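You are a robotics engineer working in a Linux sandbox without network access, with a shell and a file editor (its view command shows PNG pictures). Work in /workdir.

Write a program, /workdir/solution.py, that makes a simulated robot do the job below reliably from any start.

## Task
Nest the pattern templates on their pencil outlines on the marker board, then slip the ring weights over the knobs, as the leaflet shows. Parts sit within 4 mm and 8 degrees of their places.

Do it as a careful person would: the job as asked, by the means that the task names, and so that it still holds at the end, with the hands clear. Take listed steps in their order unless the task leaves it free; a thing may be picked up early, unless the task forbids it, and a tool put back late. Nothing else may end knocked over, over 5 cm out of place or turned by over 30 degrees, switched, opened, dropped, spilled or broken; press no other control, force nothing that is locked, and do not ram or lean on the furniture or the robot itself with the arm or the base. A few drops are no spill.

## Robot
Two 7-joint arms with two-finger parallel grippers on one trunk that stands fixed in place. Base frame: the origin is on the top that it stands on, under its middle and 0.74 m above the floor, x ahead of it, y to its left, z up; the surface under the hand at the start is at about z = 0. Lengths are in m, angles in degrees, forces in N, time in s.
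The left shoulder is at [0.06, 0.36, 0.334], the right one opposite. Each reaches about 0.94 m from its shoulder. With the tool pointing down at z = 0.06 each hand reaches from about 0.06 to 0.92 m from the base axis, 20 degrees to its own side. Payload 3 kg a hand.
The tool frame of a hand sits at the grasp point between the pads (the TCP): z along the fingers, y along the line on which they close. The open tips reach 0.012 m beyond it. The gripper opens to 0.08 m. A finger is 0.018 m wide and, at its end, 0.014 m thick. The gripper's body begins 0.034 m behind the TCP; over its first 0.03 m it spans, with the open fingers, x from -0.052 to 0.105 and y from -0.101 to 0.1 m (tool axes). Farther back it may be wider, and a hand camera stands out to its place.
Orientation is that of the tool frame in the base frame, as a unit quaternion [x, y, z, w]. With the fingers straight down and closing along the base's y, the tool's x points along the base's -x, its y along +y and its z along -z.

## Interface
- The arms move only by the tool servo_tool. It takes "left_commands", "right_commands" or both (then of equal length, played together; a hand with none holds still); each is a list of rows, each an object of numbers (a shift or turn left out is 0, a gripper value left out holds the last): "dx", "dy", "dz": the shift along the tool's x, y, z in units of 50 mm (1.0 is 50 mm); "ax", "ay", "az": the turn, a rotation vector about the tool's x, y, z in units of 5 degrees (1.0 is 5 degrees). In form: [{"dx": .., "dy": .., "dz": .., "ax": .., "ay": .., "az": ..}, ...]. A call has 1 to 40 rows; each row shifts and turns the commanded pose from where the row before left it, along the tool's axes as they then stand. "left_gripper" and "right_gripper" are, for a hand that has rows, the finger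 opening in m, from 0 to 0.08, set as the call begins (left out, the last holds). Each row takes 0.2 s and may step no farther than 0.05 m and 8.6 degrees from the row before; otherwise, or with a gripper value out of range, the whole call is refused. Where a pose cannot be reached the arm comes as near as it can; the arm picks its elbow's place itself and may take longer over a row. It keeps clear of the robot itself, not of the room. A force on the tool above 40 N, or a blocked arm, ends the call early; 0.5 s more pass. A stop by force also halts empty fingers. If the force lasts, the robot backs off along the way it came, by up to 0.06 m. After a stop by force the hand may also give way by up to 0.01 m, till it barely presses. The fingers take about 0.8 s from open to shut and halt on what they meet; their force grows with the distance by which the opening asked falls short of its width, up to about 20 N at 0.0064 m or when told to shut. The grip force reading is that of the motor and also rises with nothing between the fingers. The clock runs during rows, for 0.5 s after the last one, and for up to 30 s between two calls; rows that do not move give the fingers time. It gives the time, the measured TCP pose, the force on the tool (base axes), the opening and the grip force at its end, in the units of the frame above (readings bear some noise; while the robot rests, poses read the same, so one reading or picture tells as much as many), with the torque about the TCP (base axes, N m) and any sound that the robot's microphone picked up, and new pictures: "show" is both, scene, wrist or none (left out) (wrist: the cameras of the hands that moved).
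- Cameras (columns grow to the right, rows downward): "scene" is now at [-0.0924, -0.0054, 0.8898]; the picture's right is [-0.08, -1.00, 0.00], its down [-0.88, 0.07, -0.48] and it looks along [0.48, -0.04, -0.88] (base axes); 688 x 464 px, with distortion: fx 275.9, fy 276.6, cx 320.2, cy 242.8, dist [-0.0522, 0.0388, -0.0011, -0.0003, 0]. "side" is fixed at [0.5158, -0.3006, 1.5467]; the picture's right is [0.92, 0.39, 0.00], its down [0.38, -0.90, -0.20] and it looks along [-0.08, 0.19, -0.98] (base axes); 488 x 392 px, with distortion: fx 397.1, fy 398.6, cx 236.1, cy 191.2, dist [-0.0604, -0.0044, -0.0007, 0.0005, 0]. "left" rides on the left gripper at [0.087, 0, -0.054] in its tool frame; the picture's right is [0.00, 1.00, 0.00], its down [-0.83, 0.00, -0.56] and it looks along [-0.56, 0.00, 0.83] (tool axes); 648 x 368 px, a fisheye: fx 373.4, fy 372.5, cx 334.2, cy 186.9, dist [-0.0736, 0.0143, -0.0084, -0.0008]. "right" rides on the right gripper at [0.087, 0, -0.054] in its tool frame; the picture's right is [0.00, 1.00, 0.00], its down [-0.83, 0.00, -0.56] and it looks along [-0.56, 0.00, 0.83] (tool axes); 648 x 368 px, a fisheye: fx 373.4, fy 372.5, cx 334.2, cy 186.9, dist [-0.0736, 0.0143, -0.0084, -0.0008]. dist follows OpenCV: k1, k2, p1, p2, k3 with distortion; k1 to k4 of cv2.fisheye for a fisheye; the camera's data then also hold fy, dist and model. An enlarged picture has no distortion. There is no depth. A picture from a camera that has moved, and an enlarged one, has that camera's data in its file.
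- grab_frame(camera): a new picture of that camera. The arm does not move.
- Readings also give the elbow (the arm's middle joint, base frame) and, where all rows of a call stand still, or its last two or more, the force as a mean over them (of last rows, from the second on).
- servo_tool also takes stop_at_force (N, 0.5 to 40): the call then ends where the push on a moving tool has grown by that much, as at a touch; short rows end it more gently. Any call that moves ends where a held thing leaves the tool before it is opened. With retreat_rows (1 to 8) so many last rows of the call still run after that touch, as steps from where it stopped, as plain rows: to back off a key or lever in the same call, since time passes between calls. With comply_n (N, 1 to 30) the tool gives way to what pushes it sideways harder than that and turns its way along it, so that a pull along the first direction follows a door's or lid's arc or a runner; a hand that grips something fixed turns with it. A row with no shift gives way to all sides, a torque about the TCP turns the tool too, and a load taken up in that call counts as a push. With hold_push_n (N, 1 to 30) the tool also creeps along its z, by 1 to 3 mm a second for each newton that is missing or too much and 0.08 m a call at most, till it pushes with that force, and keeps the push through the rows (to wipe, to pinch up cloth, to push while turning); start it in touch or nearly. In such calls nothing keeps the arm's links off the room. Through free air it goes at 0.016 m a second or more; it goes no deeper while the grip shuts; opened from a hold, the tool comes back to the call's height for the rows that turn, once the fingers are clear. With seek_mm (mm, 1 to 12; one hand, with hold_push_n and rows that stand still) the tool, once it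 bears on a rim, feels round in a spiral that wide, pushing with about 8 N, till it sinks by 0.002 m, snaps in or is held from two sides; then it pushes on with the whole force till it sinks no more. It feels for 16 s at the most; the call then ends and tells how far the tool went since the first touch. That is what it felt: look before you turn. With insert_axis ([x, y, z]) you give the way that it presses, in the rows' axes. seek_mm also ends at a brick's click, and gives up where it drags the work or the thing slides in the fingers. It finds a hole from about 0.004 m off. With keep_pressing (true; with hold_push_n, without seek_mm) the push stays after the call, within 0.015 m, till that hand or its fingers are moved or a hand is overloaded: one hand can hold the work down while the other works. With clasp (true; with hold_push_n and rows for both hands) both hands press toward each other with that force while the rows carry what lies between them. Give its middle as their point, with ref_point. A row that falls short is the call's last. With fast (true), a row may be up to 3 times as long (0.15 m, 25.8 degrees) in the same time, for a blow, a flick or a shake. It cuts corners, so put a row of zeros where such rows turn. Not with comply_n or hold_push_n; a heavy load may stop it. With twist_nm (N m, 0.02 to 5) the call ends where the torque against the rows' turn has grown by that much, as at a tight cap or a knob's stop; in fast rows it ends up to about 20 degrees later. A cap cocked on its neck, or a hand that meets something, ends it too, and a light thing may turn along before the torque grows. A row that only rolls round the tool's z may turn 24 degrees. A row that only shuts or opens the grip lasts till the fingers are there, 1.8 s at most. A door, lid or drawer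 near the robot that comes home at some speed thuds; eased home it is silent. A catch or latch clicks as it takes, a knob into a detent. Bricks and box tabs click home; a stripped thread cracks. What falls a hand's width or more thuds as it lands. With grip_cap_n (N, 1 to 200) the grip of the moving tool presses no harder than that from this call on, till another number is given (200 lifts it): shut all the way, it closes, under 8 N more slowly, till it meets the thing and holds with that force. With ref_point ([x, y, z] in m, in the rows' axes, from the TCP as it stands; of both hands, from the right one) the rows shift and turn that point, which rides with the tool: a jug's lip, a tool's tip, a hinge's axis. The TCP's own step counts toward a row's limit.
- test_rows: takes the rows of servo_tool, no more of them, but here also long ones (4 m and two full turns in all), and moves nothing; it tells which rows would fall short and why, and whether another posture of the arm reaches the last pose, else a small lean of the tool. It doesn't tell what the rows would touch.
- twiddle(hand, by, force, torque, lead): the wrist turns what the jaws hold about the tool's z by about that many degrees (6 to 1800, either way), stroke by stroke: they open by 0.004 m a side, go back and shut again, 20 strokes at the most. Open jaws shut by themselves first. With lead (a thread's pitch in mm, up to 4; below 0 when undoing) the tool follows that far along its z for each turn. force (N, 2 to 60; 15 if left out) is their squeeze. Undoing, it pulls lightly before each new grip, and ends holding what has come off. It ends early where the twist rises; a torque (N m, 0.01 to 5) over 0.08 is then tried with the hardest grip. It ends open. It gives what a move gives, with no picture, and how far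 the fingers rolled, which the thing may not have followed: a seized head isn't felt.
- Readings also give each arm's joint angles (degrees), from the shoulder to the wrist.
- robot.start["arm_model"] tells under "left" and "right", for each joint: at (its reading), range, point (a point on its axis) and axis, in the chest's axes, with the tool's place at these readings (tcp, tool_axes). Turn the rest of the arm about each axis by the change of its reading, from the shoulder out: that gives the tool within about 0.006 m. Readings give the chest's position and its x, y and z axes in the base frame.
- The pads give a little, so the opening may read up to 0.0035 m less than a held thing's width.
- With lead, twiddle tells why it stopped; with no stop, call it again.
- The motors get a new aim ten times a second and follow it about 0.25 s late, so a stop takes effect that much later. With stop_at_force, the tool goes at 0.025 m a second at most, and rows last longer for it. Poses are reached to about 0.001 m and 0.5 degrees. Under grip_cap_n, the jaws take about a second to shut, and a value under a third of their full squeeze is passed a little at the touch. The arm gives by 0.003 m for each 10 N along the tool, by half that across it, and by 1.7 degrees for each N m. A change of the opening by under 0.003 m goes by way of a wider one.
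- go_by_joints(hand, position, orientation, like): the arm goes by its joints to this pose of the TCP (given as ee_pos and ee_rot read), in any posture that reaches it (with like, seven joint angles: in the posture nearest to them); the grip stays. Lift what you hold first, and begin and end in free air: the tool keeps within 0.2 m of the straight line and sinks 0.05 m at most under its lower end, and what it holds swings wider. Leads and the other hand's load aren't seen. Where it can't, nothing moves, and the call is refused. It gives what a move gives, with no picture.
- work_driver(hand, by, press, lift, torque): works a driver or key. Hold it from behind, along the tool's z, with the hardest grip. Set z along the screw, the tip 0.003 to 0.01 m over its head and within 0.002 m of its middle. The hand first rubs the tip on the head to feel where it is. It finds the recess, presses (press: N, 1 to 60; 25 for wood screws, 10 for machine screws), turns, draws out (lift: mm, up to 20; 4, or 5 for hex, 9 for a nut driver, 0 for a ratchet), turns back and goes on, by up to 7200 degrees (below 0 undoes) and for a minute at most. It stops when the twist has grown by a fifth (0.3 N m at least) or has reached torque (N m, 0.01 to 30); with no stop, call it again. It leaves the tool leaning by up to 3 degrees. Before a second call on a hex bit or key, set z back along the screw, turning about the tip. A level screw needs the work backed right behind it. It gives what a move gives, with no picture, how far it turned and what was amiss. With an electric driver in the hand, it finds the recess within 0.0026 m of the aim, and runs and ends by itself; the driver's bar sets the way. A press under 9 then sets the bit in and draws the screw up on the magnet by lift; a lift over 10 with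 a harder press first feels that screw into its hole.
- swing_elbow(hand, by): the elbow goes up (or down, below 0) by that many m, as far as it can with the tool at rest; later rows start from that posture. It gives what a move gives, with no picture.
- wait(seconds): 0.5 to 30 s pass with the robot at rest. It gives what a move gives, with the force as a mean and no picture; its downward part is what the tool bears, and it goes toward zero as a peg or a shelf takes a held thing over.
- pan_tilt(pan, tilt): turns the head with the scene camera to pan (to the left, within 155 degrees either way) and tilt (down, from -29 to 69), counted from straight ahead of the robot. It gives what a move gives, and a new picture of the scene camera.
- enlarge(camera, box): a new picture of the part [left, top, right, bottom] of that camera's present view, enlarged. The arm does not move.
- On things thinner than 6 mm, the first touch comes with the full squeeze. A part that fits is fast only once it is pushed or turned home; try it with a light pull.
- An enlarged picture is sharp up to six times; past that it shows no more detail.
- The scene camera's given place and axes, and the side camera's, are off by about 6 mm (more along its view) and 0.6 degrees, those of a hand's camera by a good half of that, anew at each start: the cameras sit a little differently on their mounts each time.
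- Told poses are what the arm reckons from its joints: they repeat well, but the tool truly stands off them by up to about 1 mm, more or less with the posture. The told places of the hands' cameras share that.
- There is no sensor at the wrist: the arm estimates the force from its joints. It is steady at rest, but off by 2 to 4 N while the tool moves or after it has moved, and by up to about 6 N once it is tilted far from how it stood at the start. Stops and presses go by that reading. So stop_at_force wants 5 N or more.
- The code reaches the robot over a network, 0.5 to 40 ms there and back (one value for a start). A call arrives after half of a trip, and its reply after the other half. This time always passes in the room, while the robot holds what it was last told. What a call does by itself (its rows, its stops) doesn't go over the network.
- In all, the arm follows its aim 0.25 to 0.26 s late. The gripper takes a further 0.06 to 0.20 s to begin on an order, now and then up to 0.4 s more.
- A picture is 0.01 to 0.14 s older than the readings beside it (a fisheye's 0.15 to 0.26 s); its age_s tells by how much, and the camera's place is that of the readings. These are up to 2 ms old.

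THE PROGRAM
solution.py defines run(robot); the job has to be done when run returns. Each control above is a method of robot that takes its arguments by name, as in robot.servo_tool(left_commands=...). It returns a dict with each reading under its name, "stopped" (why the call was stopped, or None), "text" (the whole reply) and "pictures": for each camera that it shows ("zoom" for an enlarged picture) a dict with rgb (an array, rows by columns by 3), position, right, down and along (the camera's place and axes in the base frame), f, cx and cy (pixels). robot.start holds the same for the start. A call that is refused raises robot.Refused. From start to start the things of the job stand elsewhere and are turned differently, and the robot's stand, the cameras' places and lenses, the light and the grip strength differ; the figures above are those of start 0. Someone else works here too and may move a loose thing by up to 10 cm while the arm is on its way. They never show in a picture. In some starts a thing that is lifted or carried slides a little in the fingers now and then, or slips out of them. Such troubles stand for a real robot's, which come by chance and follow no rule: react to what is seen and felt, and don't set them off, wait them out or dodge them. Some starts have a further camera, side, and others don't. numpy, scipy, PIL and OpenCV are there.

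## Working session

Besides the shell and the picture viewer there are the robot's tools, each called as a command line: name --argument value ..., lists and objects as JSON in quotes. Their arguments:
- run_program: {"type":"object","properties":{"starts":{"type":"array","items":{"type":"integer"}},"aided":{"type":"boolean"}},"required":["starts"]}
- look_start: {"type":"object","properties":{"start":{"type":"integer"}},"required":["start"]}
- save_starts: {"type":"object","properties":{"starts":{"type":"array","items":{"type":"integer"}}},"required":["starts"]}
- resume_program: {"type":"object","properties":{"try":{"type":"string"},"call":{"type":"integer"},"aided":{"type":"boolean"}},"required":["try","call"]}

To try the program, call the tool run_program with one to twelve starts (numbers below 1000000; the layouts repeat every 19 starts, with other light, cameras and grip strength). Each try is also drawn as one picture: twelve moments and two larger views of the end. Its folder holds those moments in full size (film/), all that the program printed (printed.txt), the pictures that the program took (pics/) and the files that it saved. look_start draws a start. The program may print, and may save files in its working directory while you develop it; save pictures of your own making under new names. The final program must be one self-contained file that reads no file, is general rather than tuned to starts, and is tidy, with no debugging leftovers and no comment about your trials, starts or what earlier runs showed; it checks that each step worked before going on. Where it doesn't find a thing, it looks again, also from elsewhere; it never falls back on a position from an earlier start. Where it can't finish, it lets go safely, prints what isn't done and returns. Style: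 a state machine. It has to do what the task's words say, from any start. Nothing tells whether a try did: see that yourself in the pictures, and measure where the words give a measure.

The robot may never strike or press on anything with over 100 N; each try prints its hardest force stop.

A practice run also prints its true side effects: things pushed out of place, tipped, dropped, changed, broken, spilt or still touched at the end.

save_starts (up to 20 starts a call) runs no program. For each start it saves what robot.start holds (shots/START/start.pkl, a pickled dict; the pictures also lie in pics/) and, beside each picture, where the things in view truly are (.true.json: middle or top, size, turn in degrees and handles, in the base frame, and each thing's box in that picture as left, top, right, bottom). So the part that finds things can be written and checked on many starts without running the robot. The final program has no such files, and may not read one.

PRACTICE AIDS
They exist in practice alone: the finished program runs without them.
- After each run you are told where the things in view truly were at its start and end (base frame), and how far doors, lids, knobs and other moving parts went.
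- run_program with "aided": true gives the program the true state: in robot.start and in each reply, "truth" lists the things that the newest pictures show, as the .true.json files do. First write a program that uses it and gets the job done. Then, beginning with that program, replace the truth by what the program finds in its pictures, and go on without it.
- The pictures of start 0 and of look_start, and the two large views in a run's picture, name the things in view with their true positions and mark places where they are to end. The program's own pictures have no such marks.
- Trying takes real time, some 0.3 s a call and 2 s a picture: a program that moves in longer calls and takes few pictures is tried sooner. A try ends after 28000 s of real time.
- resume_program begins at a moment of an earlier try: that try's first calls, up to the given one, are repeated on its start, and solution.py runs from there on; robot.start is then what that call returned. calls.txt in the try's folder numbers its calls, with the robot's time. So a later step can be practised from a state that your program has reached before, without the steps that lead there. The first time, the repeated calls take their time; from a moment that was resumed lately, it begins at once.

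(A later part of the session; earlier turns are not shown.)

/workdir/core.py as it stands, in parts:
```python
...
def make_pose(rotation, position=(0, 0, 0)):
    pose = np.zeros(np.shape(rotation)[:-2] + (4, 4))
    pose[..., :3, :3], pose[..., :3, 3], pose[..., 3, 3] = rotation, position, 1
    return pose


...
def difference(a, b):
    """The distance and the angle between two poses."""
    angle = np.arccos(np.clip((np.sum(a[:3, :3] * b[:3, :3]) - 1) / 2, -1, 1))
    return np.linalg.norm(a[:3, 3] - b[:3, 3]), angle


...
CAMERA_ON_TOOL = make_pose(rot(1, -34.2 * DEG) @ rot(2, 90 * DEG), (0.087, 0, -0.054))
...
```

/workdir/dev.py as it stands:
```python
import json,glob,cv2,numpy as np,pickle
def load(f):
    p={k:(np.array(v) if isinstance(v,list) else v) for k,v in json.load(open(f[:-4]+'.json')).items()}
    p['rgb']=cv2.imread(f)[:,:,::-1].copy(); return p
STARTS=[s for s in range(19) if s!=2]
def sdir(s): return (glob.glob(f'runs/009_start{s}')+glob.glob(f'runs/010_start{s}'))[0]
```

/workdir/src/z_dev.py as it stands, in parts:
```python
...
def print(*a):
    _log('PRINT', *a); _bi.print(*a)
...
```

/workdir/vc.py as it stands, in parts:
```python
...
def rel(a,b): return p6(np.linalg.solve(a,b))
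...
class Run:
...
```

```bash
cd /workdir && cat > t11.py <<'E'
from vc import *
def T(r,s): return make_pose(Rotation.from_quat(r[s+'_ee_rot']).as_matrix(),r[s+'_ee_pos'])
for d in sys.argv[1:]:
  R=Run(d)
  for side in ('left','right'):
    prev=None
    for i,(name,k,r) in enumerate(R.ok,1):
        if name!='enlarge': last=r; continue
        if k['camera']!=side: continue
        p=r['pictures']['zoom']; t=T(last,side); c=make_pose(Rotation.from_matrix(np.c_[p['right'],p['down'],p['along']]).as_matrix(),p['position'])@np.linalg.inv(CAMERA_ON_TOOL)
        if prev is not None and difference(prev,t)[0]<.06 and difference(prev,t)[1]<.2: continue
        prev=t
        print(i,side[0],t[:3,3],round(np.degrees(np.arctan2(t[1,0],t[0,0]))),'tool',rel(t,c),'base',(c-t)[:3,3]*1000,np.round(last[side+'_joint angles']))
E
python3 t11.py 012_0 | sed -E 's/ +/ /g; s/\[ /[/g; s/ \]/]/g'
```

```text
6 l [0.38 0.3 0.44] 180 tool [-0.16 -0.23 0.22 -0.02 0.05 -0.03] base [0.08 -0.23 -0.26] [20. -29. -9. 129. 0. 100. 13.]
13 l [0.33 0.02 0.23] 128 tool [-0.39 -0.34 -0.21 -0.01 -0.03 0.05] base [0. -0.55 0.07] [50. 0. 2. 132. -0. 68. 0.]
16 l [0.33 0. 0.11] -152 tool [0.03 0.05 0.26 0.05 0.02 -0.06] base [-0.09 0.01 -0.25] [50. 9. 2. 145. 20. 30. 62.]
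19 l [0.34 0.01 0.11] 48 tool [-0.49 -0.24 -0.07 -0.05 -0.05 0.05] base [-0.51 -0.21 -0.02] [45. 9. 7. 145. -23. 30. -60.]
22 l [0.34 -0. 0.11] -42 tool [-0.43 0.51 0.25 -0.02 -0.02 -0.04] base [-0.62 -0.13 -0.33] [44. 8. 6. 152. -14. 11. -159.]
40 l [0.38 0.39 0.44] 180 tool [-0.29 0.1 -0.17 -0. 0.09 -0.06] base [0.33 0.1 0.06] [-10. -29. 4. 129. -0. 101. -7.]
80 l [0.63 0.42 0.07] 154 tool [-0.18 -0.23 0.17 0.02 0.05 0.04] base [0.06 -0.29 -0.17] [-6. 29. 1. 121. -0. 30. -31.]
87 l [0.42 0.07 0.07] 46 tool [-0.65 -0.12 -0.1 0.07 -0.1 -0.03] base [-0.54 -0.38 0.09] [36. 16. 2. 144. -2. 20. -95.]
162 l [0.38 0.39 0.44] -180 tool [-0.08 -0.11 0.28 0. 0.02 -0.01] base [-0.02 -0.11 -0.29] [-9. -29. 4. 129. -0. 101. -6.]
8 r [0.38 -0.3 0.44] -180 tool [0.25 -1.4 0.61 0.06 -0.01 0.03] base [-0.45 -1.4 -0.48] [20. -28. -9. 128. 0. 100. 12.]
27 r [0.35 0.03 0.23] -126 tool [0.69 -0.14 1.24 -0.03 0.13 -0.02] base [-0.61 -1.07 -0.73] [52. 14. 2. 113. -0. 83. 0.]
30 r [0.33 0.01 0.11] 154 tool [-0.29 -0.91 0.4 -0.09 0.02 0.03] base [-0.21 -0.91 -0.45] [54. 10. -1. 143. 20. 30. 61.]
33 r [0.34 0.01 0.11] -46 tool [0.02 1.33 0.86 -0.06 -0.13 -0.] base [-0.85 -1.04 -0.84] [48. 10. 5. 143. -21. 30. -61.]
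36 r [0.34 0.01 0.11] 43 tool [-1.52 0.09 0.46 0.04 -0.11 -0.04] base [-0.97 -1.04 -0.72] [47. 9. 5. 150. -12. 12. -160.]
42 r [0.38 -0.37 0.44] 180 tool [-0.17 -1.21 0.86 0.12 -0.05 0.08] base [-0.15 -1.22 -0.86] [-2. -29. 1. 129. -0. 101. -2.]
115 r [0.36 0.27 0.07] 150 tool [-0.42 -1.26 0.43 0.07 -0.01 0.06] base [-0.35 -1.26 -0.51] [60. 45. 3. 91. 14. 45. 81.]
121 r [0.29 0.11 0.07] -135 tool [0.71 -0.01 0.97 0.01 0.12 0.01] base [-0.61 -0.64 -0.8] [56. 26. 7. 124. 0. 42. 17.]
147 r [0.28 -0.42 0.07] 67 tool [-1.68 -0.14 0.12 0.05 -0.01 -0.01] base [-0.75 -1.43 -0.46] [-38. 11. -4. 161. -134. -17. -154.]
154 r [0.47 0.03 0.07] -4 tool [-1. 1.07 0.6 0.03 -0.04 -0.01] base [-0.93 -1. -0.81] [65. 28. -20. 129. -0. 17. -127.]
164 r [0.38 -0.37 0.44] 180 tool [0.35 -1.03 0.89 0.04 0.04 -0.01] base [-0.65 -1.03 -0.71] [-3. -29. 2. 129. -0. 101. -2.]
182 r [0.47 0.03 0.07] 42 tool [-1.29 0.32 0.39 0.07 -0.09 0.01] base [-0.67 -1.03 -0.64] [41. 26. 2. 131. -6. 11. -174.]
```

```bash
cd /workdir && ls && wc -l src/*
```

```text
build.sh
core.py
dev.py
ed.py
grid.py
lg.sh
mont.py
pics
runs
shots
solution.py
src
start0
t1.py
t10.py
t11.py
t2.py
t3.py
t4.py
t5.py
t6.py
t7.py
t8.py
t9.py
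tplan.py
truth.py
vc.py
  204 src/a_model.py
  444 src/b_vision.py
  317 src/c_motion.py
  493 src/d_job.py
   45 src/exp_common.py
   58 src/kin0.py
   88 src/z_dev.py
 1649 total
```

```bash
cd /workdir && cat src/a_model.py
```

```text
"""Nest the pattern templates on the marker board, then slip the ring weights over the knobs.

The hand cameras are calibrated on the board's pencil outlines. Each part is then found, measured
where it lies, in the fingers and in its place, and moved along paths that are checked against a
model of the room. Lengths are in metres and angles in radians; poses are 4 x 4 matrices.
"""
from dataclasses import dataclass, replace
from enum import Enum, auto
from itertools import product

import cv2
import numpy as np
from scipy.ndimage import gaussian_filter1d
from scipy.sparse.csgraph import dijkstra
from scipy.spatial.distance import cdist
from scipy.spatial.transform import Rotation

MM, DEG = 0.001, np.pi / 180


class Trouble(Exception):
    """A step did not work."""


# ---------------------------------------------------------------------------------------- geometry

def rot(axis, angle):
    """Rotation matrices about the x (0), y (1) or z (2) axis."""
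    angle = np.asarray(angle, float)
    matrix = np.zeros(angle.shape + (3, 3))
    i, j = (axis + 1) % 3, (axis + 2) % 3
    matrix[..., axis, axis] = 1
    matrix[..., i, i] = matrix[..., j, j] = np.cos(angle)
    matrix[..., j, i] = np.sin(angle)
    matrix[..., i, j] = -np.sin(angle)
    return matrix


def make_pose(rotation, position=(0, 0, 0)):
    pose = np.zeros(np.shape(rotation)[:-2] + (4, 4))
    pose[..., :3, :3], pose[..., :3, 3], pose[..., 3, 3] = rotation, position, 1
    return pose


def flat_pose(x, y, z=0.0, yaw=0.0):
    return make_pose(rot(2, yaw), (x, y, z))


def hand_down(yaw, lean):
    """The tool pointing down with its camera toward yaw and its top leaning away from the camera."""
    return make_pose(rot(2, yaw) @ rot(1, -np.asarray(lean)) @ np.diag([1.0, -1, -1]))


def nudge(change):
    """The pose given by a shift and a rotation vector."""
    return make_pose(cv2.Rodrigues(np.array(change[3:6], float))[0], change[:3])


def raised(pose, height):
    return flat_pose(0, 0, height) @ pose


def apply(pose, points):
    return points @ np.swapaxes(pose[..., :3, :3], -1, -2) + pose[..., None, :3, 3]


def at_height(points, z):
    return np.concatenate([points, np.full(np.shape(points)[:-1] + (1,), z)], -1)


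def yaw_of(pose):
    return np.arctan2(pose[1, 0] - pose[0, 1], pose[0, 0] + pose[1, 1])


def tilt_of(pose):
    return np.arccos(np.clip(pose[2, 2], -1, 1))


def difference(a, b):
    """The distance and the angle between two poses."""
    angle = np.arccos(np.clip((np.sum(a[:3, :3] * b[:3, :3]) - 1) / 2, -1, 1))
    return np.linalg.norm(a[:3, 3] - b[:3, 3]), angle


def unit(vectors):
    return vectors / np.maximum(np.linalg.norm(vectors, axis=-1, keepdims=True), 1e-12)


def ramp(value, zero, one):
    return np.clip((value - zero) / (one - zero), 0, 1)


def rectangle(half_x, half_y):
    return np.array([(half_x, half_y), (-half_x, half_y), (-half_x, -half_y), (half_x, -half_y)])


def circle(radius, count=24):
    angles = np.arange(count) * 2 * np.pi / count
    return radius * np.c_[np.cos(angles), np.sin(angles)]


def border_points(outline, spacing):
    """Points along a counter-clockwise outline, and the outward normals there."""
    points, normals = [], []
    for a, b in zip(outline, np.roll(outline, -1, 0)):
        count = max(1, round(np.linalg.norm(b - a) / spacing))
        points.append(a + (b - a) * (np.arange(count)[:, None] + 0.5) / count)
        normals.append(np.tile(unit(b - a)[::-1] * (1, -1), (count, 1)))
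    return np.vstack(points), np.vstack(normals)


def distance_outside(outline, points):
    """The distance of each point from an outline, negative inside it."""
    contour = (outline / MM).astype(np.float32)
    return -MM * np.array([cv2.pointPolygonTest(contour, (p[0] / MM, p[1] / MM), True) for p in points])


# --------------------------------------------------------------------------- the parts and the job

@dataclass(frozen=True, eq=False)
class Kind:
    """A kind of part. Its frame is on its underside, on the axis of the knob or bore."""
    name: str
    colour: str
    outline: np.ndarray
    grip_width: float = 14 * MM
    thickness: float = 4 * MM
    height: float = 30 * MM
    symmetry: int = 1

    @property
    def radius(self):
        return np.linalg.norm(self.outline, axis=1).max()

    def misfit(self, a, b):
        """How far apart the corners of the part lie in two poses, seen from above."""
        corners = at_height(self.outline, 0)
        return np.linalg.norm((apply(a, corners) - apply(b, corners))[:, :2], axis=1).max()


def millimetres(*points):
    return np.array(points, float) * MM


FLAP = Kind("pocket flap", "tan", millimetres(
    (67.5, 29.5), (-67.5, 29.5), (-67.5, -1.3), (-38, -29.5), (38, -29.5), (67.5, -1.3)))
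PLACKET = Kind("placket", "tan", millimetres((-85, 20), (-85, -20), (68, -20), (85, 0), (68, 20)))
VENT = Kind("vent gusset", "orange", millimetres((9, 26), (-18, 0), (9, -26)), grip_width=10 * MM)
DIAMOND = Kind("diamond gusset", "orange", circle(27 * MM, 4), symmetry=4)
CUFF = Kind("cuff", "blue", millimetres((90, 30), (-90, 30), (-90, -18), (-78, -30), (78, -30), (90, -18)))
TAB = Kind("sleeve tab", "blue", millimetres((57, 20), (-59, 20), (-42, 0), (-59, -20), (57, -20)))
ZIP = Kind("zip guard", "blue", millimetres(*(circle(1)[:13] * (45, 38) - (0, 8)), (-45, -30), (45, -30)))
RING = Kind("ring weight", "black", circle(21 * MM, 48), 42 * MM, 14 * MM, 14 * MM, symmetry=36)
KINDS = (FLAP, PLACKET, VENT, DIAMOND, CUFF, TAB, ZIP, RING)

BOARD_OUTSIDE, BOARD_INSIDE = rectangle(0.1502, 0.1262), rectangle(0.1383, 0.1143)
PAPER_Z, FRAME_Z = 8.8 * MM, 13 * MM
TRAY_OUTSIDE, TRAY_FLOOR_Z, TRAY_RIM_Z, TRAY_RIM_WIDTH = rectangle(0.135, 0.160), 6 * MM, 12 * MM, 8 * MM
LEAFLET_FOOT, LEAFLET_HEIGHT, LEAFLET_SLOPE = rectangle(0.1, 0.21) + (0.1, 0), 0.265, 60 * DEG

# The leaflet's steps: kind, x and y of the knob in mm and turn in degrees, the board's ruler at -y.
LEAFLET_STEPS = (
    ((FLAP, -68.5, -82.5, 180), (FLAP, 68.5, -82.5, 180)),
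    ((VENT, -127, -52, 180), (VENT, 127, -52, 0), (DIAMOND, 0, -52, 0)),
    ((FLAP, -68.5, -21.5, 0), (FLAP, 68.5, -21.5, 0)),
    ((ZIP, 91, 40, 0), (CUFF, -46, 40, 0)),
    ((TAB, 79, 92, 0), (PLACKET, -51, 92, 0)),
    ((RING, -68.5, -82.5, 0), (RING, 68.5, -82.5, 0), (RING, -68.5, -21.5, 0), (RING, 68.5, -21.5, 0),
     (RING, -46, 40, 0)),
)


@dataclass(eq=False)
class Part:
    kind: Kind
    pose: np.ndarray

    def plate(self, z=None):
        return apply(self.pose, at_height(self.kind.outline, self.kind.thickness if z is None else z))

    def handle(self):
        """Points round the top and the foot of what the fingers hold: the knob, or the whole ring."""
        rim = circle(self.kind.grip_width / 2, 16)
        foot = 0 if self.kind is RING else self.kind.thickness
        return apply(self.pose, np.vstack([at_height(rim, self.kind.height), at_height(rim, foot)]))

    def surroundings(self, margin):
        return apply(self.pose, at_height(self.kind.outline + margin * unit(self.kind.outline), 0))


@dataclass(eq=False)
class Slot:
    """A place on the board and, once it is filled, the measured pose of its part; both in the board's frame."""
    kind: Kind
    pose: np.ndarray
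    step: int
    seat: np.ndarray = None


def leaflet_slots():
    return [Slot(kind, flat_pose(x * MM, y * MM, PAPER_Z + FLAP.thickness * (kind is RING), turn * DEG), step)
            for step, entries in enumerate(LEAFLET_STEPS, 2) for kind, x, y, turn in entries]
```

```bash
cd /workdir && cat src/b_vision.py
```

```text
# ------------------------------------------------------------------------------------------ vision

CAMERA_ON_TOOL = make_pose(rot(1, -34.2 * DEG) @ rot(2, 90 * DEG), (0.087, 0, -0.054))
MAT_WARMTH, MAT_GREENNESS = -0.07, 0.22


def finger_boxes(width):
    """The fingers and the front of the gripper's body, as ranges of x, y and z in the tool frame."""
    boxes = [((-0.024, 0.024), (-0.103, 0.103), (-0.06, -0.035))]
    for sign in (1, -1):
        for inner, outer, z in ((0, 0.0145, (-0.009, 0.011)), (0.009, 0.021, (-0.018, -0.009)),
                                (0.011, 0.027, (-0.036, -0.018))):
            boxes.append(((-0.0095, 0.0095), (sign * (width / 2 + inner), sign * (width / 2 + outer)), z))
    return boxes


class Camera:
    """A hand camera: its lens, and how it truly sits and tints compared with what is told."""

    def __init__(self, picture):
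        self.lens = picture
        self.mount = np.eye(4)
        self.stretch = np.ones(2)
        self.calibrated = False
        self.tint = None

    def box_around(self, points):
        """A box of the fisheye picture whose square enlargement holds these points of the camera's frame."""
        lens = self.lens
        slopes = np.clip(points[:, :2] / np.maximum(points[:, 2:], 0.01), -1, (1, 0.65))
        middle = np.clip((slopes.min(0) + slopes.max(0)) / 2, (-1, -0.38), (1, 0.38))
        half = max(np.abs(slopes - middle).max(), 0.12)
        middle[0] = np.clip(middle[0], half - 1, 1 - half)
        ends = middle + [(-half, 0), (half, 0)]
        angle = np.arctan(np.linalg.norm(ends, axis=1, keepdims=True))
        bent = angle * (1 + sum(k * angle ** (2 * i + 2) for i, k in enumerate(lens["dist"])))
        columns, rows = (unit(ends) * bent * lens["f"] + (lens["cx"], lens["cy"])).T
        box = (columns[0], rows.mean() - 12, columns[1], rows.mean() + 12)
        return np.clip(box, 0, lens["rgb"].shape[1::-1] * 2).astype(int).tolist()

    def wide_box(self):
        lens = self.lens
        half = np.array([0.78, 0.34]) * lens["f"]
        return [int(v) for sign in (-1, 1) for v in (lens["cx"], lens["cy"]) + sign * half]


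class View:
    """An enlarged picture of a hand camera, as layers of warmth, greenness and brightness."""

    def __init__(self, picture, camera, finger_width):
        self.camera = camera
        axes = Rotation.from_matrix(np.c_[picture["right"], picture["down"], picture["along"]])
        self.told = make_pose(axes.as_matrix(), picture["position"])
        self.tool = self.told @ np.linalg.inv(CAMERA_ON_TOOL)
        self.focal, self.centre = picture["f"], np.array([picture["cx"], picture["cy"]])
        red, green, blue = cv2.split(np.log(cv2.GaussianBlur(picture["rgb"].astype(np.float32), (0, 0), 0.7) + 3))
        self.layers = cv2.merge([red - blue, green - (red + blue) / 2, (red + green + blue) / 3])
        if camera.tint is None:
            mat = self.layers[(self.layers[..., 1] > 0.13) & (np.abs(self.layers[..., 0]) < 0.3)]
            if len(mat) < 0.03 * red.size:
                raise Trouble("the table is not in view")
            camera.tint = np.median(mat, 0)[:2] - (MAT_WARMTH, MAT_GREENNESS)
        self.layers[..., :2] -= camera.tint
        self.clear = np.ones(red.shape, np.uint8)
        margin = (1.5 * MM if camera.calibrated else 8 * MM) * np.array([-1, 1])
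        for box in finger_boxes(finger_width):
            self.blank(self.clear, apply(self.tool, np.array(list(product(*(np.sort(box) + margin))))))

    @property
    def pose(self):
        return self.told @ self.camera.mount

    def local(self, points):
        pose = self.pose
        return (points - pose[:3, 3]) @ pose[:3, :3] * (*self.camera.stretch, 1)

    def project(self, points):
        local = self.local(points)
        return local[..., :2] / np.maximum(local[..., 2:], 5 * MM) * self.focal + self.centre

    def blank(self, mask, points):
        """Clear the part of a mask that a convex body covers."""
        if (self.local(points)[:, 2] > 5 * MM).all():
            cv2.fillConvexPoly(mask, cv2.convexHull(np.round(self.project(points)).astype(np.int32)), 0)

    def sample(self, points, ignore=()):
        """The layers at a grid of points, and which points are in view and not on an ignored body."""
        mask = self.clear.copy()
        for body in ignore:
            self.blank(mask, body)
        pixels = self.project(points).astype(np.float32)
        return (cv2.remap(self.layers, pixels, None, cv2.INTER_LINEAR, borderMode=cv2.BORDER_REPLICATE),
                cv2.remap(mask, pixels, None, cv2.INTER_NEAREST) > 0)

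    def onto_level(self, point, z):
        """The point at this height that the camera sees in line with the given one."""
        eye = self.pose[:3, 3]
        return eye + (point - eye) * (z - eye[2]) / (point[2] - eye[2])

    def pixel_size(self, point):
        return max(self.local(point)[2], 0.05) / self.focal


def likeness(colour, layers):
    """How much each sample looks like a colour, from 0 to 1."""
    warmth, greenness = layers[..., 0], layers[..., 1]
    if colour == "blue":
        return ramp(warmth, -0.22, -0.42)
    if colour == "tan":
        return ramp(warmth, 0.25, 0.4) * ramp(warmth, 1.0, 0.85)
    if colour == "orange":
        return ramp(warmth, 0.68, 0.92)
    if colour == "wood":
        return ramp(warmth, 0.15, 0.35)
    if colour == "not green":
        return 1 - likeness("green", layers)
    if colour == "green":
        return ramp(greenness, 0.09, 0.15) * ramp(np.abs(warmth - MAT_WARMTH), 0.28, 0.18)
    return ramp(greenness, 0.16, 0.1) * ramp(np.abs(warmth), 0.38, 0.26)


class TopView:
    """A square of a plane as the views show it from above; columns run along its x, rows along its y."""

    def __init__(self, views, middle, half, cell, plane=np.eye(4), ignore=()):
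        steps = np.arange(-round(half / cell), round(half / cell) + 1) * cell
        self.cell, self.plane = cell, plane
        self.points = np.stack(np.meshgrid(middle[0] + steps, middle[1] + steps), -1)
        self.samples = [view.sample(apply(plane, at_height(self.points, 0)), ignore) for view in views]
        self.seen = np.any([seen for _, seen in self.samples], 0)

    def colour(self, colour):
        maps = []
        for layers, seen in self.samples:
            like, brightness = likeness(colour, layers), np.ascontiguousarray(layers[..., 2])
            if colour == "black":
                around = cv2.morphologyEx(brightness, cv2.MORPH_CLOSE, np.ones((round(0.07 / self.cell),) * 2))
                like = like * ramp(around - brightness, 0.3, 0.45)
            elif colour == "white":
                mat = np.median(brightness[seen & (likeness("green", layers) > 0.9)])
                like = like * ramp(brightness - mat, 0.25, 0.5)
            maps.append(like * seen)
        return np.max(maps, 0).astype(np.float32)

    def inside(self, outline):
        corners = np.round((outline[:, :2] - self.points[0, 0]) / self.cell * 16).astype(np.int32)
        return cv2.fillPoly(np.zeros(self.seen.shape, np.uint8), [corners], 1, shift=4) > 0

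    def disc(self, diameter):
        return cv2.getStructuringElement(cv2.MORPH_ELLIPSE, (round(diameter / self.cell) | 1,) * 2)

    def blobs(self, mask, least_width):
        """The points of each patch of a mask that is at least so wide."""
        mask = cv2.morphologyEx(mask.astype(np.uint8), cv2.MORPH_OPEN, self.disc(least_width))
        count, labels = cv2.connectedComponents(mask)
        return [self.points[labels == label] for label in range(1, count)]

    def match(self, outline, yaws, bands, allowed=True):
        """The best score and pose for an outline; bands are (map, from, to) by distance outside it."""
        reach = round((np.linalg.norm(outline, axis=1).max() + max(b[2] for b in bands)) / self.cell) + 2
        best = (-np.inf, None)
        for yaw in yaws:
            corners = np.round((outline @ rot(2, yaw)[:2, :2].T / self.cell + reach) * 16).astype(np.int32)
            shape = cv2.fillPoly(np.zeros((2 * reach + 1,) * 2, np.uint8), [corners], 1, shift=4)
            outside = self.cell * (cv2.distanceTransform(1 - shape, cv2.DIST_L2, 3)
                                   - cv2.distanceTransform(shape, cv2.DIST_L2, 3) + shape)
            score = 0
            for layer, low, high in bands:
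                band = ((outside >= low) & (outside <= high)).astype(np.float32)
                score = score + cv2.filter2D(layer, -1, band / band.sum(), borderType=cv2.BORDER_CONSTANT)
            score = np.where(allowed, score, -np.inf)
            peak = np.unravel_index(np.argmax(score), score.shape)
            if score[peak] > best[0]:
                best = (float(score[peak]), self.plane @ flat_pose(*self.points[peak], 0, yaw))
        return best


def solve(residuals, spreads, scale, guess=0.0):
    """Robust least squares for a change whose terms are expected to stay within their spreads."""
    change, spreads = np.zeros(len(spreads)) + guess, np.maximum(spreads, 1e-7)
    for _ in range(4):
        error = residuals(change)
        slopes = np.stack([residuals(change + step) - error for step in np.eye(len(change)) * 1e-6], 1) / 1e-6
        weights = 1 / (1 + (error / scale) ** 2) ** 2 / max(scale, 0.8 * MM) ** 2
        change -= np.linalg.solve(slopes.T * weights @ slopes + np.diag(spreads ** -2.0),
                                  slopes.T @ (weights * error) + change / spreads ** 2)
    return change


@dataclass
class Sighting:
    """Points of a model, each seen in a plane through the camera, and how many were looked for."""
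    points: np.ndarray
    planes: np.ndarray
    sought: int

    def __add__(self, other):
        return Sighting(np.vstack([self.points, other.points]), np.vstack([self.planes, other.planes]),
                        self.sought + other.sought)

    def errors(self, view, pose):
        return np.sum(view.local(apply(pose, self.points)) * self.planes, 1)

    def support(self, view, pose):
        """The share of the points in view that were seen where this pose puts them."""
        tolerance = max(0.5 * MM, view.pixel_size(pose[:3, 3]))
        return np.sum(np.abs(self.errors(view, pose)) < tolerance) / max(self.sought, 16)


class Scan:
    """Profiles of a view across the edges of a model."""

    def __init__(self, view, pose, points, normals, reach, ignore):
        self.view, self.points, self.reach = view, points, reach
        self.step = np.clip(view.pixel_size(pose[:3, 3]) / 2, 0.12 * MM, 0.5 * MM)
        count = round((reach + 3 * MM) / self.step)
        self.offsets = np.arange(-count, count + 1) * self.step
        self.world, self.across = apply(pose, points), normals @ pose[:3, :2].T
        self.along = np.cross(pose[:3, 2], self.across)
        lines = self.world[:, None] + self.offsets[:, None] * self.across[:, None]
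        strips = np.vstack([lines + shift * self.along[:, None] for shift in (-0.6 * MM, 0, 0.6 * MM)])
        layers, seen = view.sample(strips, ignore)
        self.layers, self.seen = np.mean(np.split(layers, 3), 0), np.all(np.split(seen, 3), 0)

    def sighting(self, response, least, wanted):
        """Take each profile's strongest peak of the response, the nearer the better."""
        rows = np.arange(len(response))
        wanted = wanted & self.seen[:, np.abs(self.offsets) < MM].all(1)
        peaks = (response >= np.roll(response, 1, 1)) & (response >= np.roll(response, -1, 1)) & self.seen
        merit = response * peaks * np.maximum(1 - (self.offsets / self.reach) ** 2, 0) * (response > least)
        best = np.clip(np.argmax(merit, 1), 1, len(self.offsets) - 2)
        before, top, after = (response[rows, best + i] for i in (-1, 0, 1))
        offset = self.offsets[best] + self.step * (after - before) / np.maximum(4 * top - 2 * (before + after), 1e-6)
        found = self.world + offset[:, None] * self.across
        planes = unit(np.cross(self.view.local(found), self.view.local(found + self.along * MM)))
        good = wanted & (merit[rows, best] > 0)
        return Sighting(self.points[good], planes[good], int(wanted.sum()))


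def behind(view, points, plates):
    """Which points the camera cannot see for one of these level plates."""
    eye, hidden = view.pose[:3, 3], np.zeros(len(points), bool)
    for plate in plates:
        share = (plate[:, 2].mean() - points[:, 2]) / (eye[2] - points[:, 2])
        crossing = (points + share[:, None] * (eye - points))[:, :2]
        near = (share > 0) & (np.abs(crossing - plate[:, :2].mean(0)) < np.ptp(plate[:, :2], axis=0)).all(1)
        hidden[near] |= distance_outside(plate[:, :2], crossing[near]) < 0.6 * MM
    return hidden


def sight_prism(view, pose, outline, heights, colour, reach, plates=(), ignore=()):
    """Find the silhouette of an upright prism: the foot of the walls in view, the top of the others."""
    points, normals = border_points(outline, np.clip(np.ptp(outline) / 30, 2 * MM, 6 * MM))
    eye = np.linalg.solve(pose, view.pose)[:3, 3]
    wall = np.sum((eye[:2] - points) * normals, 1) > 0
    scan = Scan(view, pose, np.c_[points, np.where(wall, *heights)], normals, reach, ignore)
    blur = 2.0
    slope = gaussian_filter1d(scan.layers, blur, axis=1, order=1) * 3.5 * blur
    brighter = np.where((wall | (colour == "black"))[:, None], np.maximum(slope[..., 2], 0), slope[..., 2])
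    contrast = np.sqrt(slope[..., 0] ** 2 + 2 * slope[..., 1] ** 2 + 0.5 * brighter ** 2)
    smooth = gaussian_filter1d(scan.layers, blur, axis=1)
    like = likeness(colour, smooth)
    if colour == "black":
        like = like * ramp(smooth[..., 2] - np.median(smooth[:, scan.offsets < 0, 2]), 0.45, 0.25)
    fitting = np.roll(like, 6, 1) * (1 - 0.6 * np.roll(like, -6, 1))
    return scan.sighting(contrast * fitting, 0.07, ~behind(view, scan.world, plates))


class Pencil:
    """The pencil outlines: points on them, and how far the next line runs beside each."""

    def __init__(self):
        outlines = [Part(slot.kind, slot.pose).plate(0)[:, :2] for slot in leaflet_slots() if slot.kind is not RING]
        rows = []
        for outline in outlines:
            points, normals = border_points(outline, 5 * MM)
            gap = np.min([distance_outside(other, points) for other in outlines if other is not outline], 0)
            plain = ((gap < 3 * MM) | (gap > 5 * MM)) & (distance_outside(BOARD_INSIDE, points) < -8 * MM)
            rows.append(np.c_[points, normals, gap][plain])
        rows = np.vstack(rows)
        self.points, self.normals, self.gaps = at_height(rows[:, :2], PAPER_Z), rows[:, 2:4], rows[:, 4]

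    def sight(self, view, pose, reach, plates, ignore):
        scan = Scan(view, pose, self.points, self.normals, reach, ignore)
        blur = 2.0
        dark = np.maximum(gaussian_filter1d(scan.layers[..., 2], blur, axis=1, order=2), 0) * 3 * blur ** 2
        dark *= likeness("white", scan.layers)
        beside = np.array([np.interp(scan.offsets + gap * (gap < 3 * MM), scan.offsets, row)
                           for row, gap in zip(dark, self.gaps)])
        return scan.sighting(np.sqrt(dark * beside), 0.04, ~behind(view, scan.world, plates))


def track(view, start, sight, spreads, reaches):
    """Refine a pose by its edges, sought within shrinking reaches; gives the pose and its support."""
    change = np.zeros(6)
    for reach in reaches:
        sighting = sight(start @ nudge(change), reach)
        if len(sighting.points) < 6:
            return start, 0.0
        change = solve(lambda c: sighting.errors(view, start @ nudge(c)), spreads, reach / 2.5, change)
    return start @ nudge(change), sighting.support(view, start @ nudge(change))


LEVEL = (0.02, 0.02, 0, 0, 0, 20 * DEG)
NEARLY_LEVEL = (0.02, 0.02, 0.01, 0.4 * DEG, 0.4 * DEG, 20 * DEG)
FREE = (0.02, 0.02, 3 * MM, 3 * DEG, 3 * DEG, 20 * DEG)
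ROUGH = millimetres(18, 12, 8, 5, 3, 2, 1.2)
COARSE, FINE = ROUGH[2:], ROUGH[4:]


def track_part(view, part, spreads, reaches, others=()):
    """Refine the pose of a part among others; gives the pose and its support."""
    kind, plates = part.kind, [other.plate() for other in others if other.kind is not RING]
    handles = [other.handle() for other in others]

    def sight(pose, reach):
        own = [] if kind is RING else [Part(kind, pose).handle()]
        return sight_prism(view, pose, kind.outline, (0, kind.thickness), kind.colour, reach, plates, handles + own)

    return track(view, part.pose, sight, np.array(spreads) * (1, 1, 1, 1, 1, kind is not RING), reaches)


class Board:
    """The marker board, measured by its frame and its pencil outlines."""

    def __init__(self):
        self.pencil, self.slots, self.pose = Pencil(), leaflet_slots(), None

    def outline(self, scale=1.0):
        return apply(self.pose, at_height(BOARD_OUTSIDE * scale, 0))

    def parts(self, pose):
        return [Part(slot.kind, pose @ slot.seat) for slot in self.slots if slot.seat is not None]

    def target(self, slot):
        """Where a slot's part belongs: a template on its outline, a ring round the knob as that truly stands."""
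        target = slot.pose.copy()
        for under in self.slots:
            if slot.kind is RING is not under.kind and under.seat is not None and difference(under.pose, target)[0] < 0.01:
                target[:2, 3] = under.seat[:2, 3]
        return target

    def sight(self, view, pose, reach, others):
        parts = self.parts(pose) + list(others)
        plates = [part.plate(z) for part in parts for z in (0.5 * MM, None)]
        handles = [part.handle() for part in parts]
        sighting = sight_prism(view, pose, BOARD_OUTSIDE, (0, FRAME_Z), "not green", reach, plates, handles)
        return sighting + self.pencil.sight(view, pose, reach, plates, handles) if reach < 9 * MM else sighting

    def track(self, view, pose, reaches, others=()):
        return track(view, pose, lambda p, reach: self.sight(view, p, reach, others), NEARLY_LEVEL, reaches)

    def calibrate(self, views, poses):
        """Fit a camera's mount so that all its views show one level board; gives its pose and the error."""
        camera = views[0].camera
        sightings = [self.pencil.sight(view, pose, 1.2 * MM, (), ()) for view, pose in zip(views, poses)]
        board, mount, stretch = flat_pose(*poses[0][:2, 3], 0, yaw_of(poses[0])), camera.mount, camera.stretch

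        def errors(change):
            camera.mount, camera.stretch = mount @ nudge(change), stretch * (1 + change[12:])
            return np.concatenate([s.errors(v, board @ nudge(change[6:12])) for v, s in zip(views, sightings)])

        for scale in millimetres(50, 1, 0.4):
            change = solve(errors, np.r_[[0.01] * 3, [DEG] * 3, LEVEL, 0.003, 0.003], scale)
            error = np.median(np.abs(errors(change)))
            board, mount, stretch = board @ nudge(change[6:12]), camera.mount, camera.stretch
        return board, error


def find_table(top):
    """The pose of the table's middle, its x toward the far wall, and the table's half size."""
    patches = [blob for blob in top.blobs(top.colour("green") > 0.6, 0.016) if len(blob) * top.cell ** 2 > 0.004]
    if not patches:
        raise Trouble("the table is not in view")
    middle, size, angle = cv2.minAreaRect(np.vstack(patches).astype(np.float32))
    quarters = round(angle / 90)
    return flat_pose(*middle, 0, (angle - 90 * quarters) * DEG), np.roll(size, quarters) / 2


def find_board(top, on_table):
    """The rough pose of the board, which may still be half a turn out."""
    bands = [(top.colour("white") * on_table, -0.1, -0.016), (top.colour("wood") * on_table, -0.01, 0)]
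    score, pose = top.match(BOARD_OUTSIDE, np.arange(0, 180, 2) * DEG, bands)
    if score < 1.2:
        raise Trouble("the marker board is not in view")
    return pose


def find_leaflet(views, top, table, free):
    """The pose of the middle of the leaflet's front edge: first by its foot, then by its sloping face."""
    green = top.colour("green")
    bands = [((top.colour("white") - green) * free, -0.05, 0), (green, 0.002, 0.01)]
    score, foot = top.match(LEAFLET_FOOT * (0.6, 1), yaw_of(table) + np.arange(-30, 31, 1) * DEG, bands)
    if score < 0.5:
        raise Trouble("the leaflet is not in view")
    face = TopView(views, (0, 0), 0.34, 2 * MM, foot @ make_pose(rot(1, -LEAFLET_SLOPE)))
    strip = (face.points[0, :, 0] > 0.012) & (face.points[0, :, 0] < 0.04)
    mat = face.colour("green")[:, strip].mean(1)
    covered = np.convolve(0.5 - mat, np.ones(round(np.ptp(LEAFLET_FOOT[:, 1]) / face.cell) + 1), "same")
    return foot @ flat_pose(0, face.points[covered > covered.max() - 0.5, 0, 1].mean())


def find_trays(views, top, free):
    """The outlines of the trays."""
    trays, rim, floor = [], top.colour("wood"), 1 - top.colour("green")
    for _ in range(2):
        bands = [(floor * free, -0.2, 0), (rim * free, -0.01, 0.002), (-floor * free, 0.008, 0.016)]
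        score, pose = top.match(TRAY_OUTSIDE, np.arange(0, 180, 2) * DEG, bands)
        if score < 0.9:
            break
        view = min(views, key=lambda v: np.linalg.norm(v.pose[:2, 3] - pose[:2, 3]))
        outline = TRAY_OUTSIDE
        for reach in millimetres(14, 5):
            seen = sight_prism(view, pose, outline, (0, TRAY_RIM_Z), "wood", reach)
            change = solve(lambda c: seen.errors(view, pose @ nudge(c) @ np.diag([1 + c[6], 1 + c[7], 1, 1])),
                           np.r_[LEVEL, 0.02, 0.02], reach / 2)
            pose, outline = pose @ nudge(change), outline * (1 + change[6:])
        trays.append(apply(pose, at_height(outline, 0))[:, :2])
        free = free & ~top.inside(trays[-1])
    return trays


def recognise(view, kinds, middle, radius, others=()):
    """The part of one of these kinds that best matches what lies near a point, with its score."""
    cell = 1.5 * MM if max(kind.radius for kind in kinds) > 0.04 else MM
    best = (0.0, None)
    for kind in kinds:
        top = TopView([view], middle, radius + kind.radius + 0.03, cell, flat_pose(0, 0, 3 * MM + kind.thickness))
        taken = np.zeros_like(top.seen)
        for other in others:
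            if other.kind.colour == kind.colour:
                taken |= top.inside(other.plate())
        like = top.colour(kind.colour)
        inside = np.where(top.seen, like * np.where(taken, 0.4, 1), 0.4).astype(np.float32)
        around = np.where(top.seen & ~taken, -like, -0.2).astype(np.float32)
        yaws = np.arange(0, 360 / kind.symmetry - 5, 6) * DEG
        near = np.linalg.norm(top.points - middle[:2], axis=-1) < radius
        bands = [(inside / 2, -0.1, 0), (inside / 2, -5 * MM, 0), (around, 2 * MM, 7 * MM)]
        score, pose = top.match(kind.outline, yaws, bands, near)
        if score > best[0]:
            best = (score, Part(kind, raised(pose, -kind.thickness)))
    return best
```

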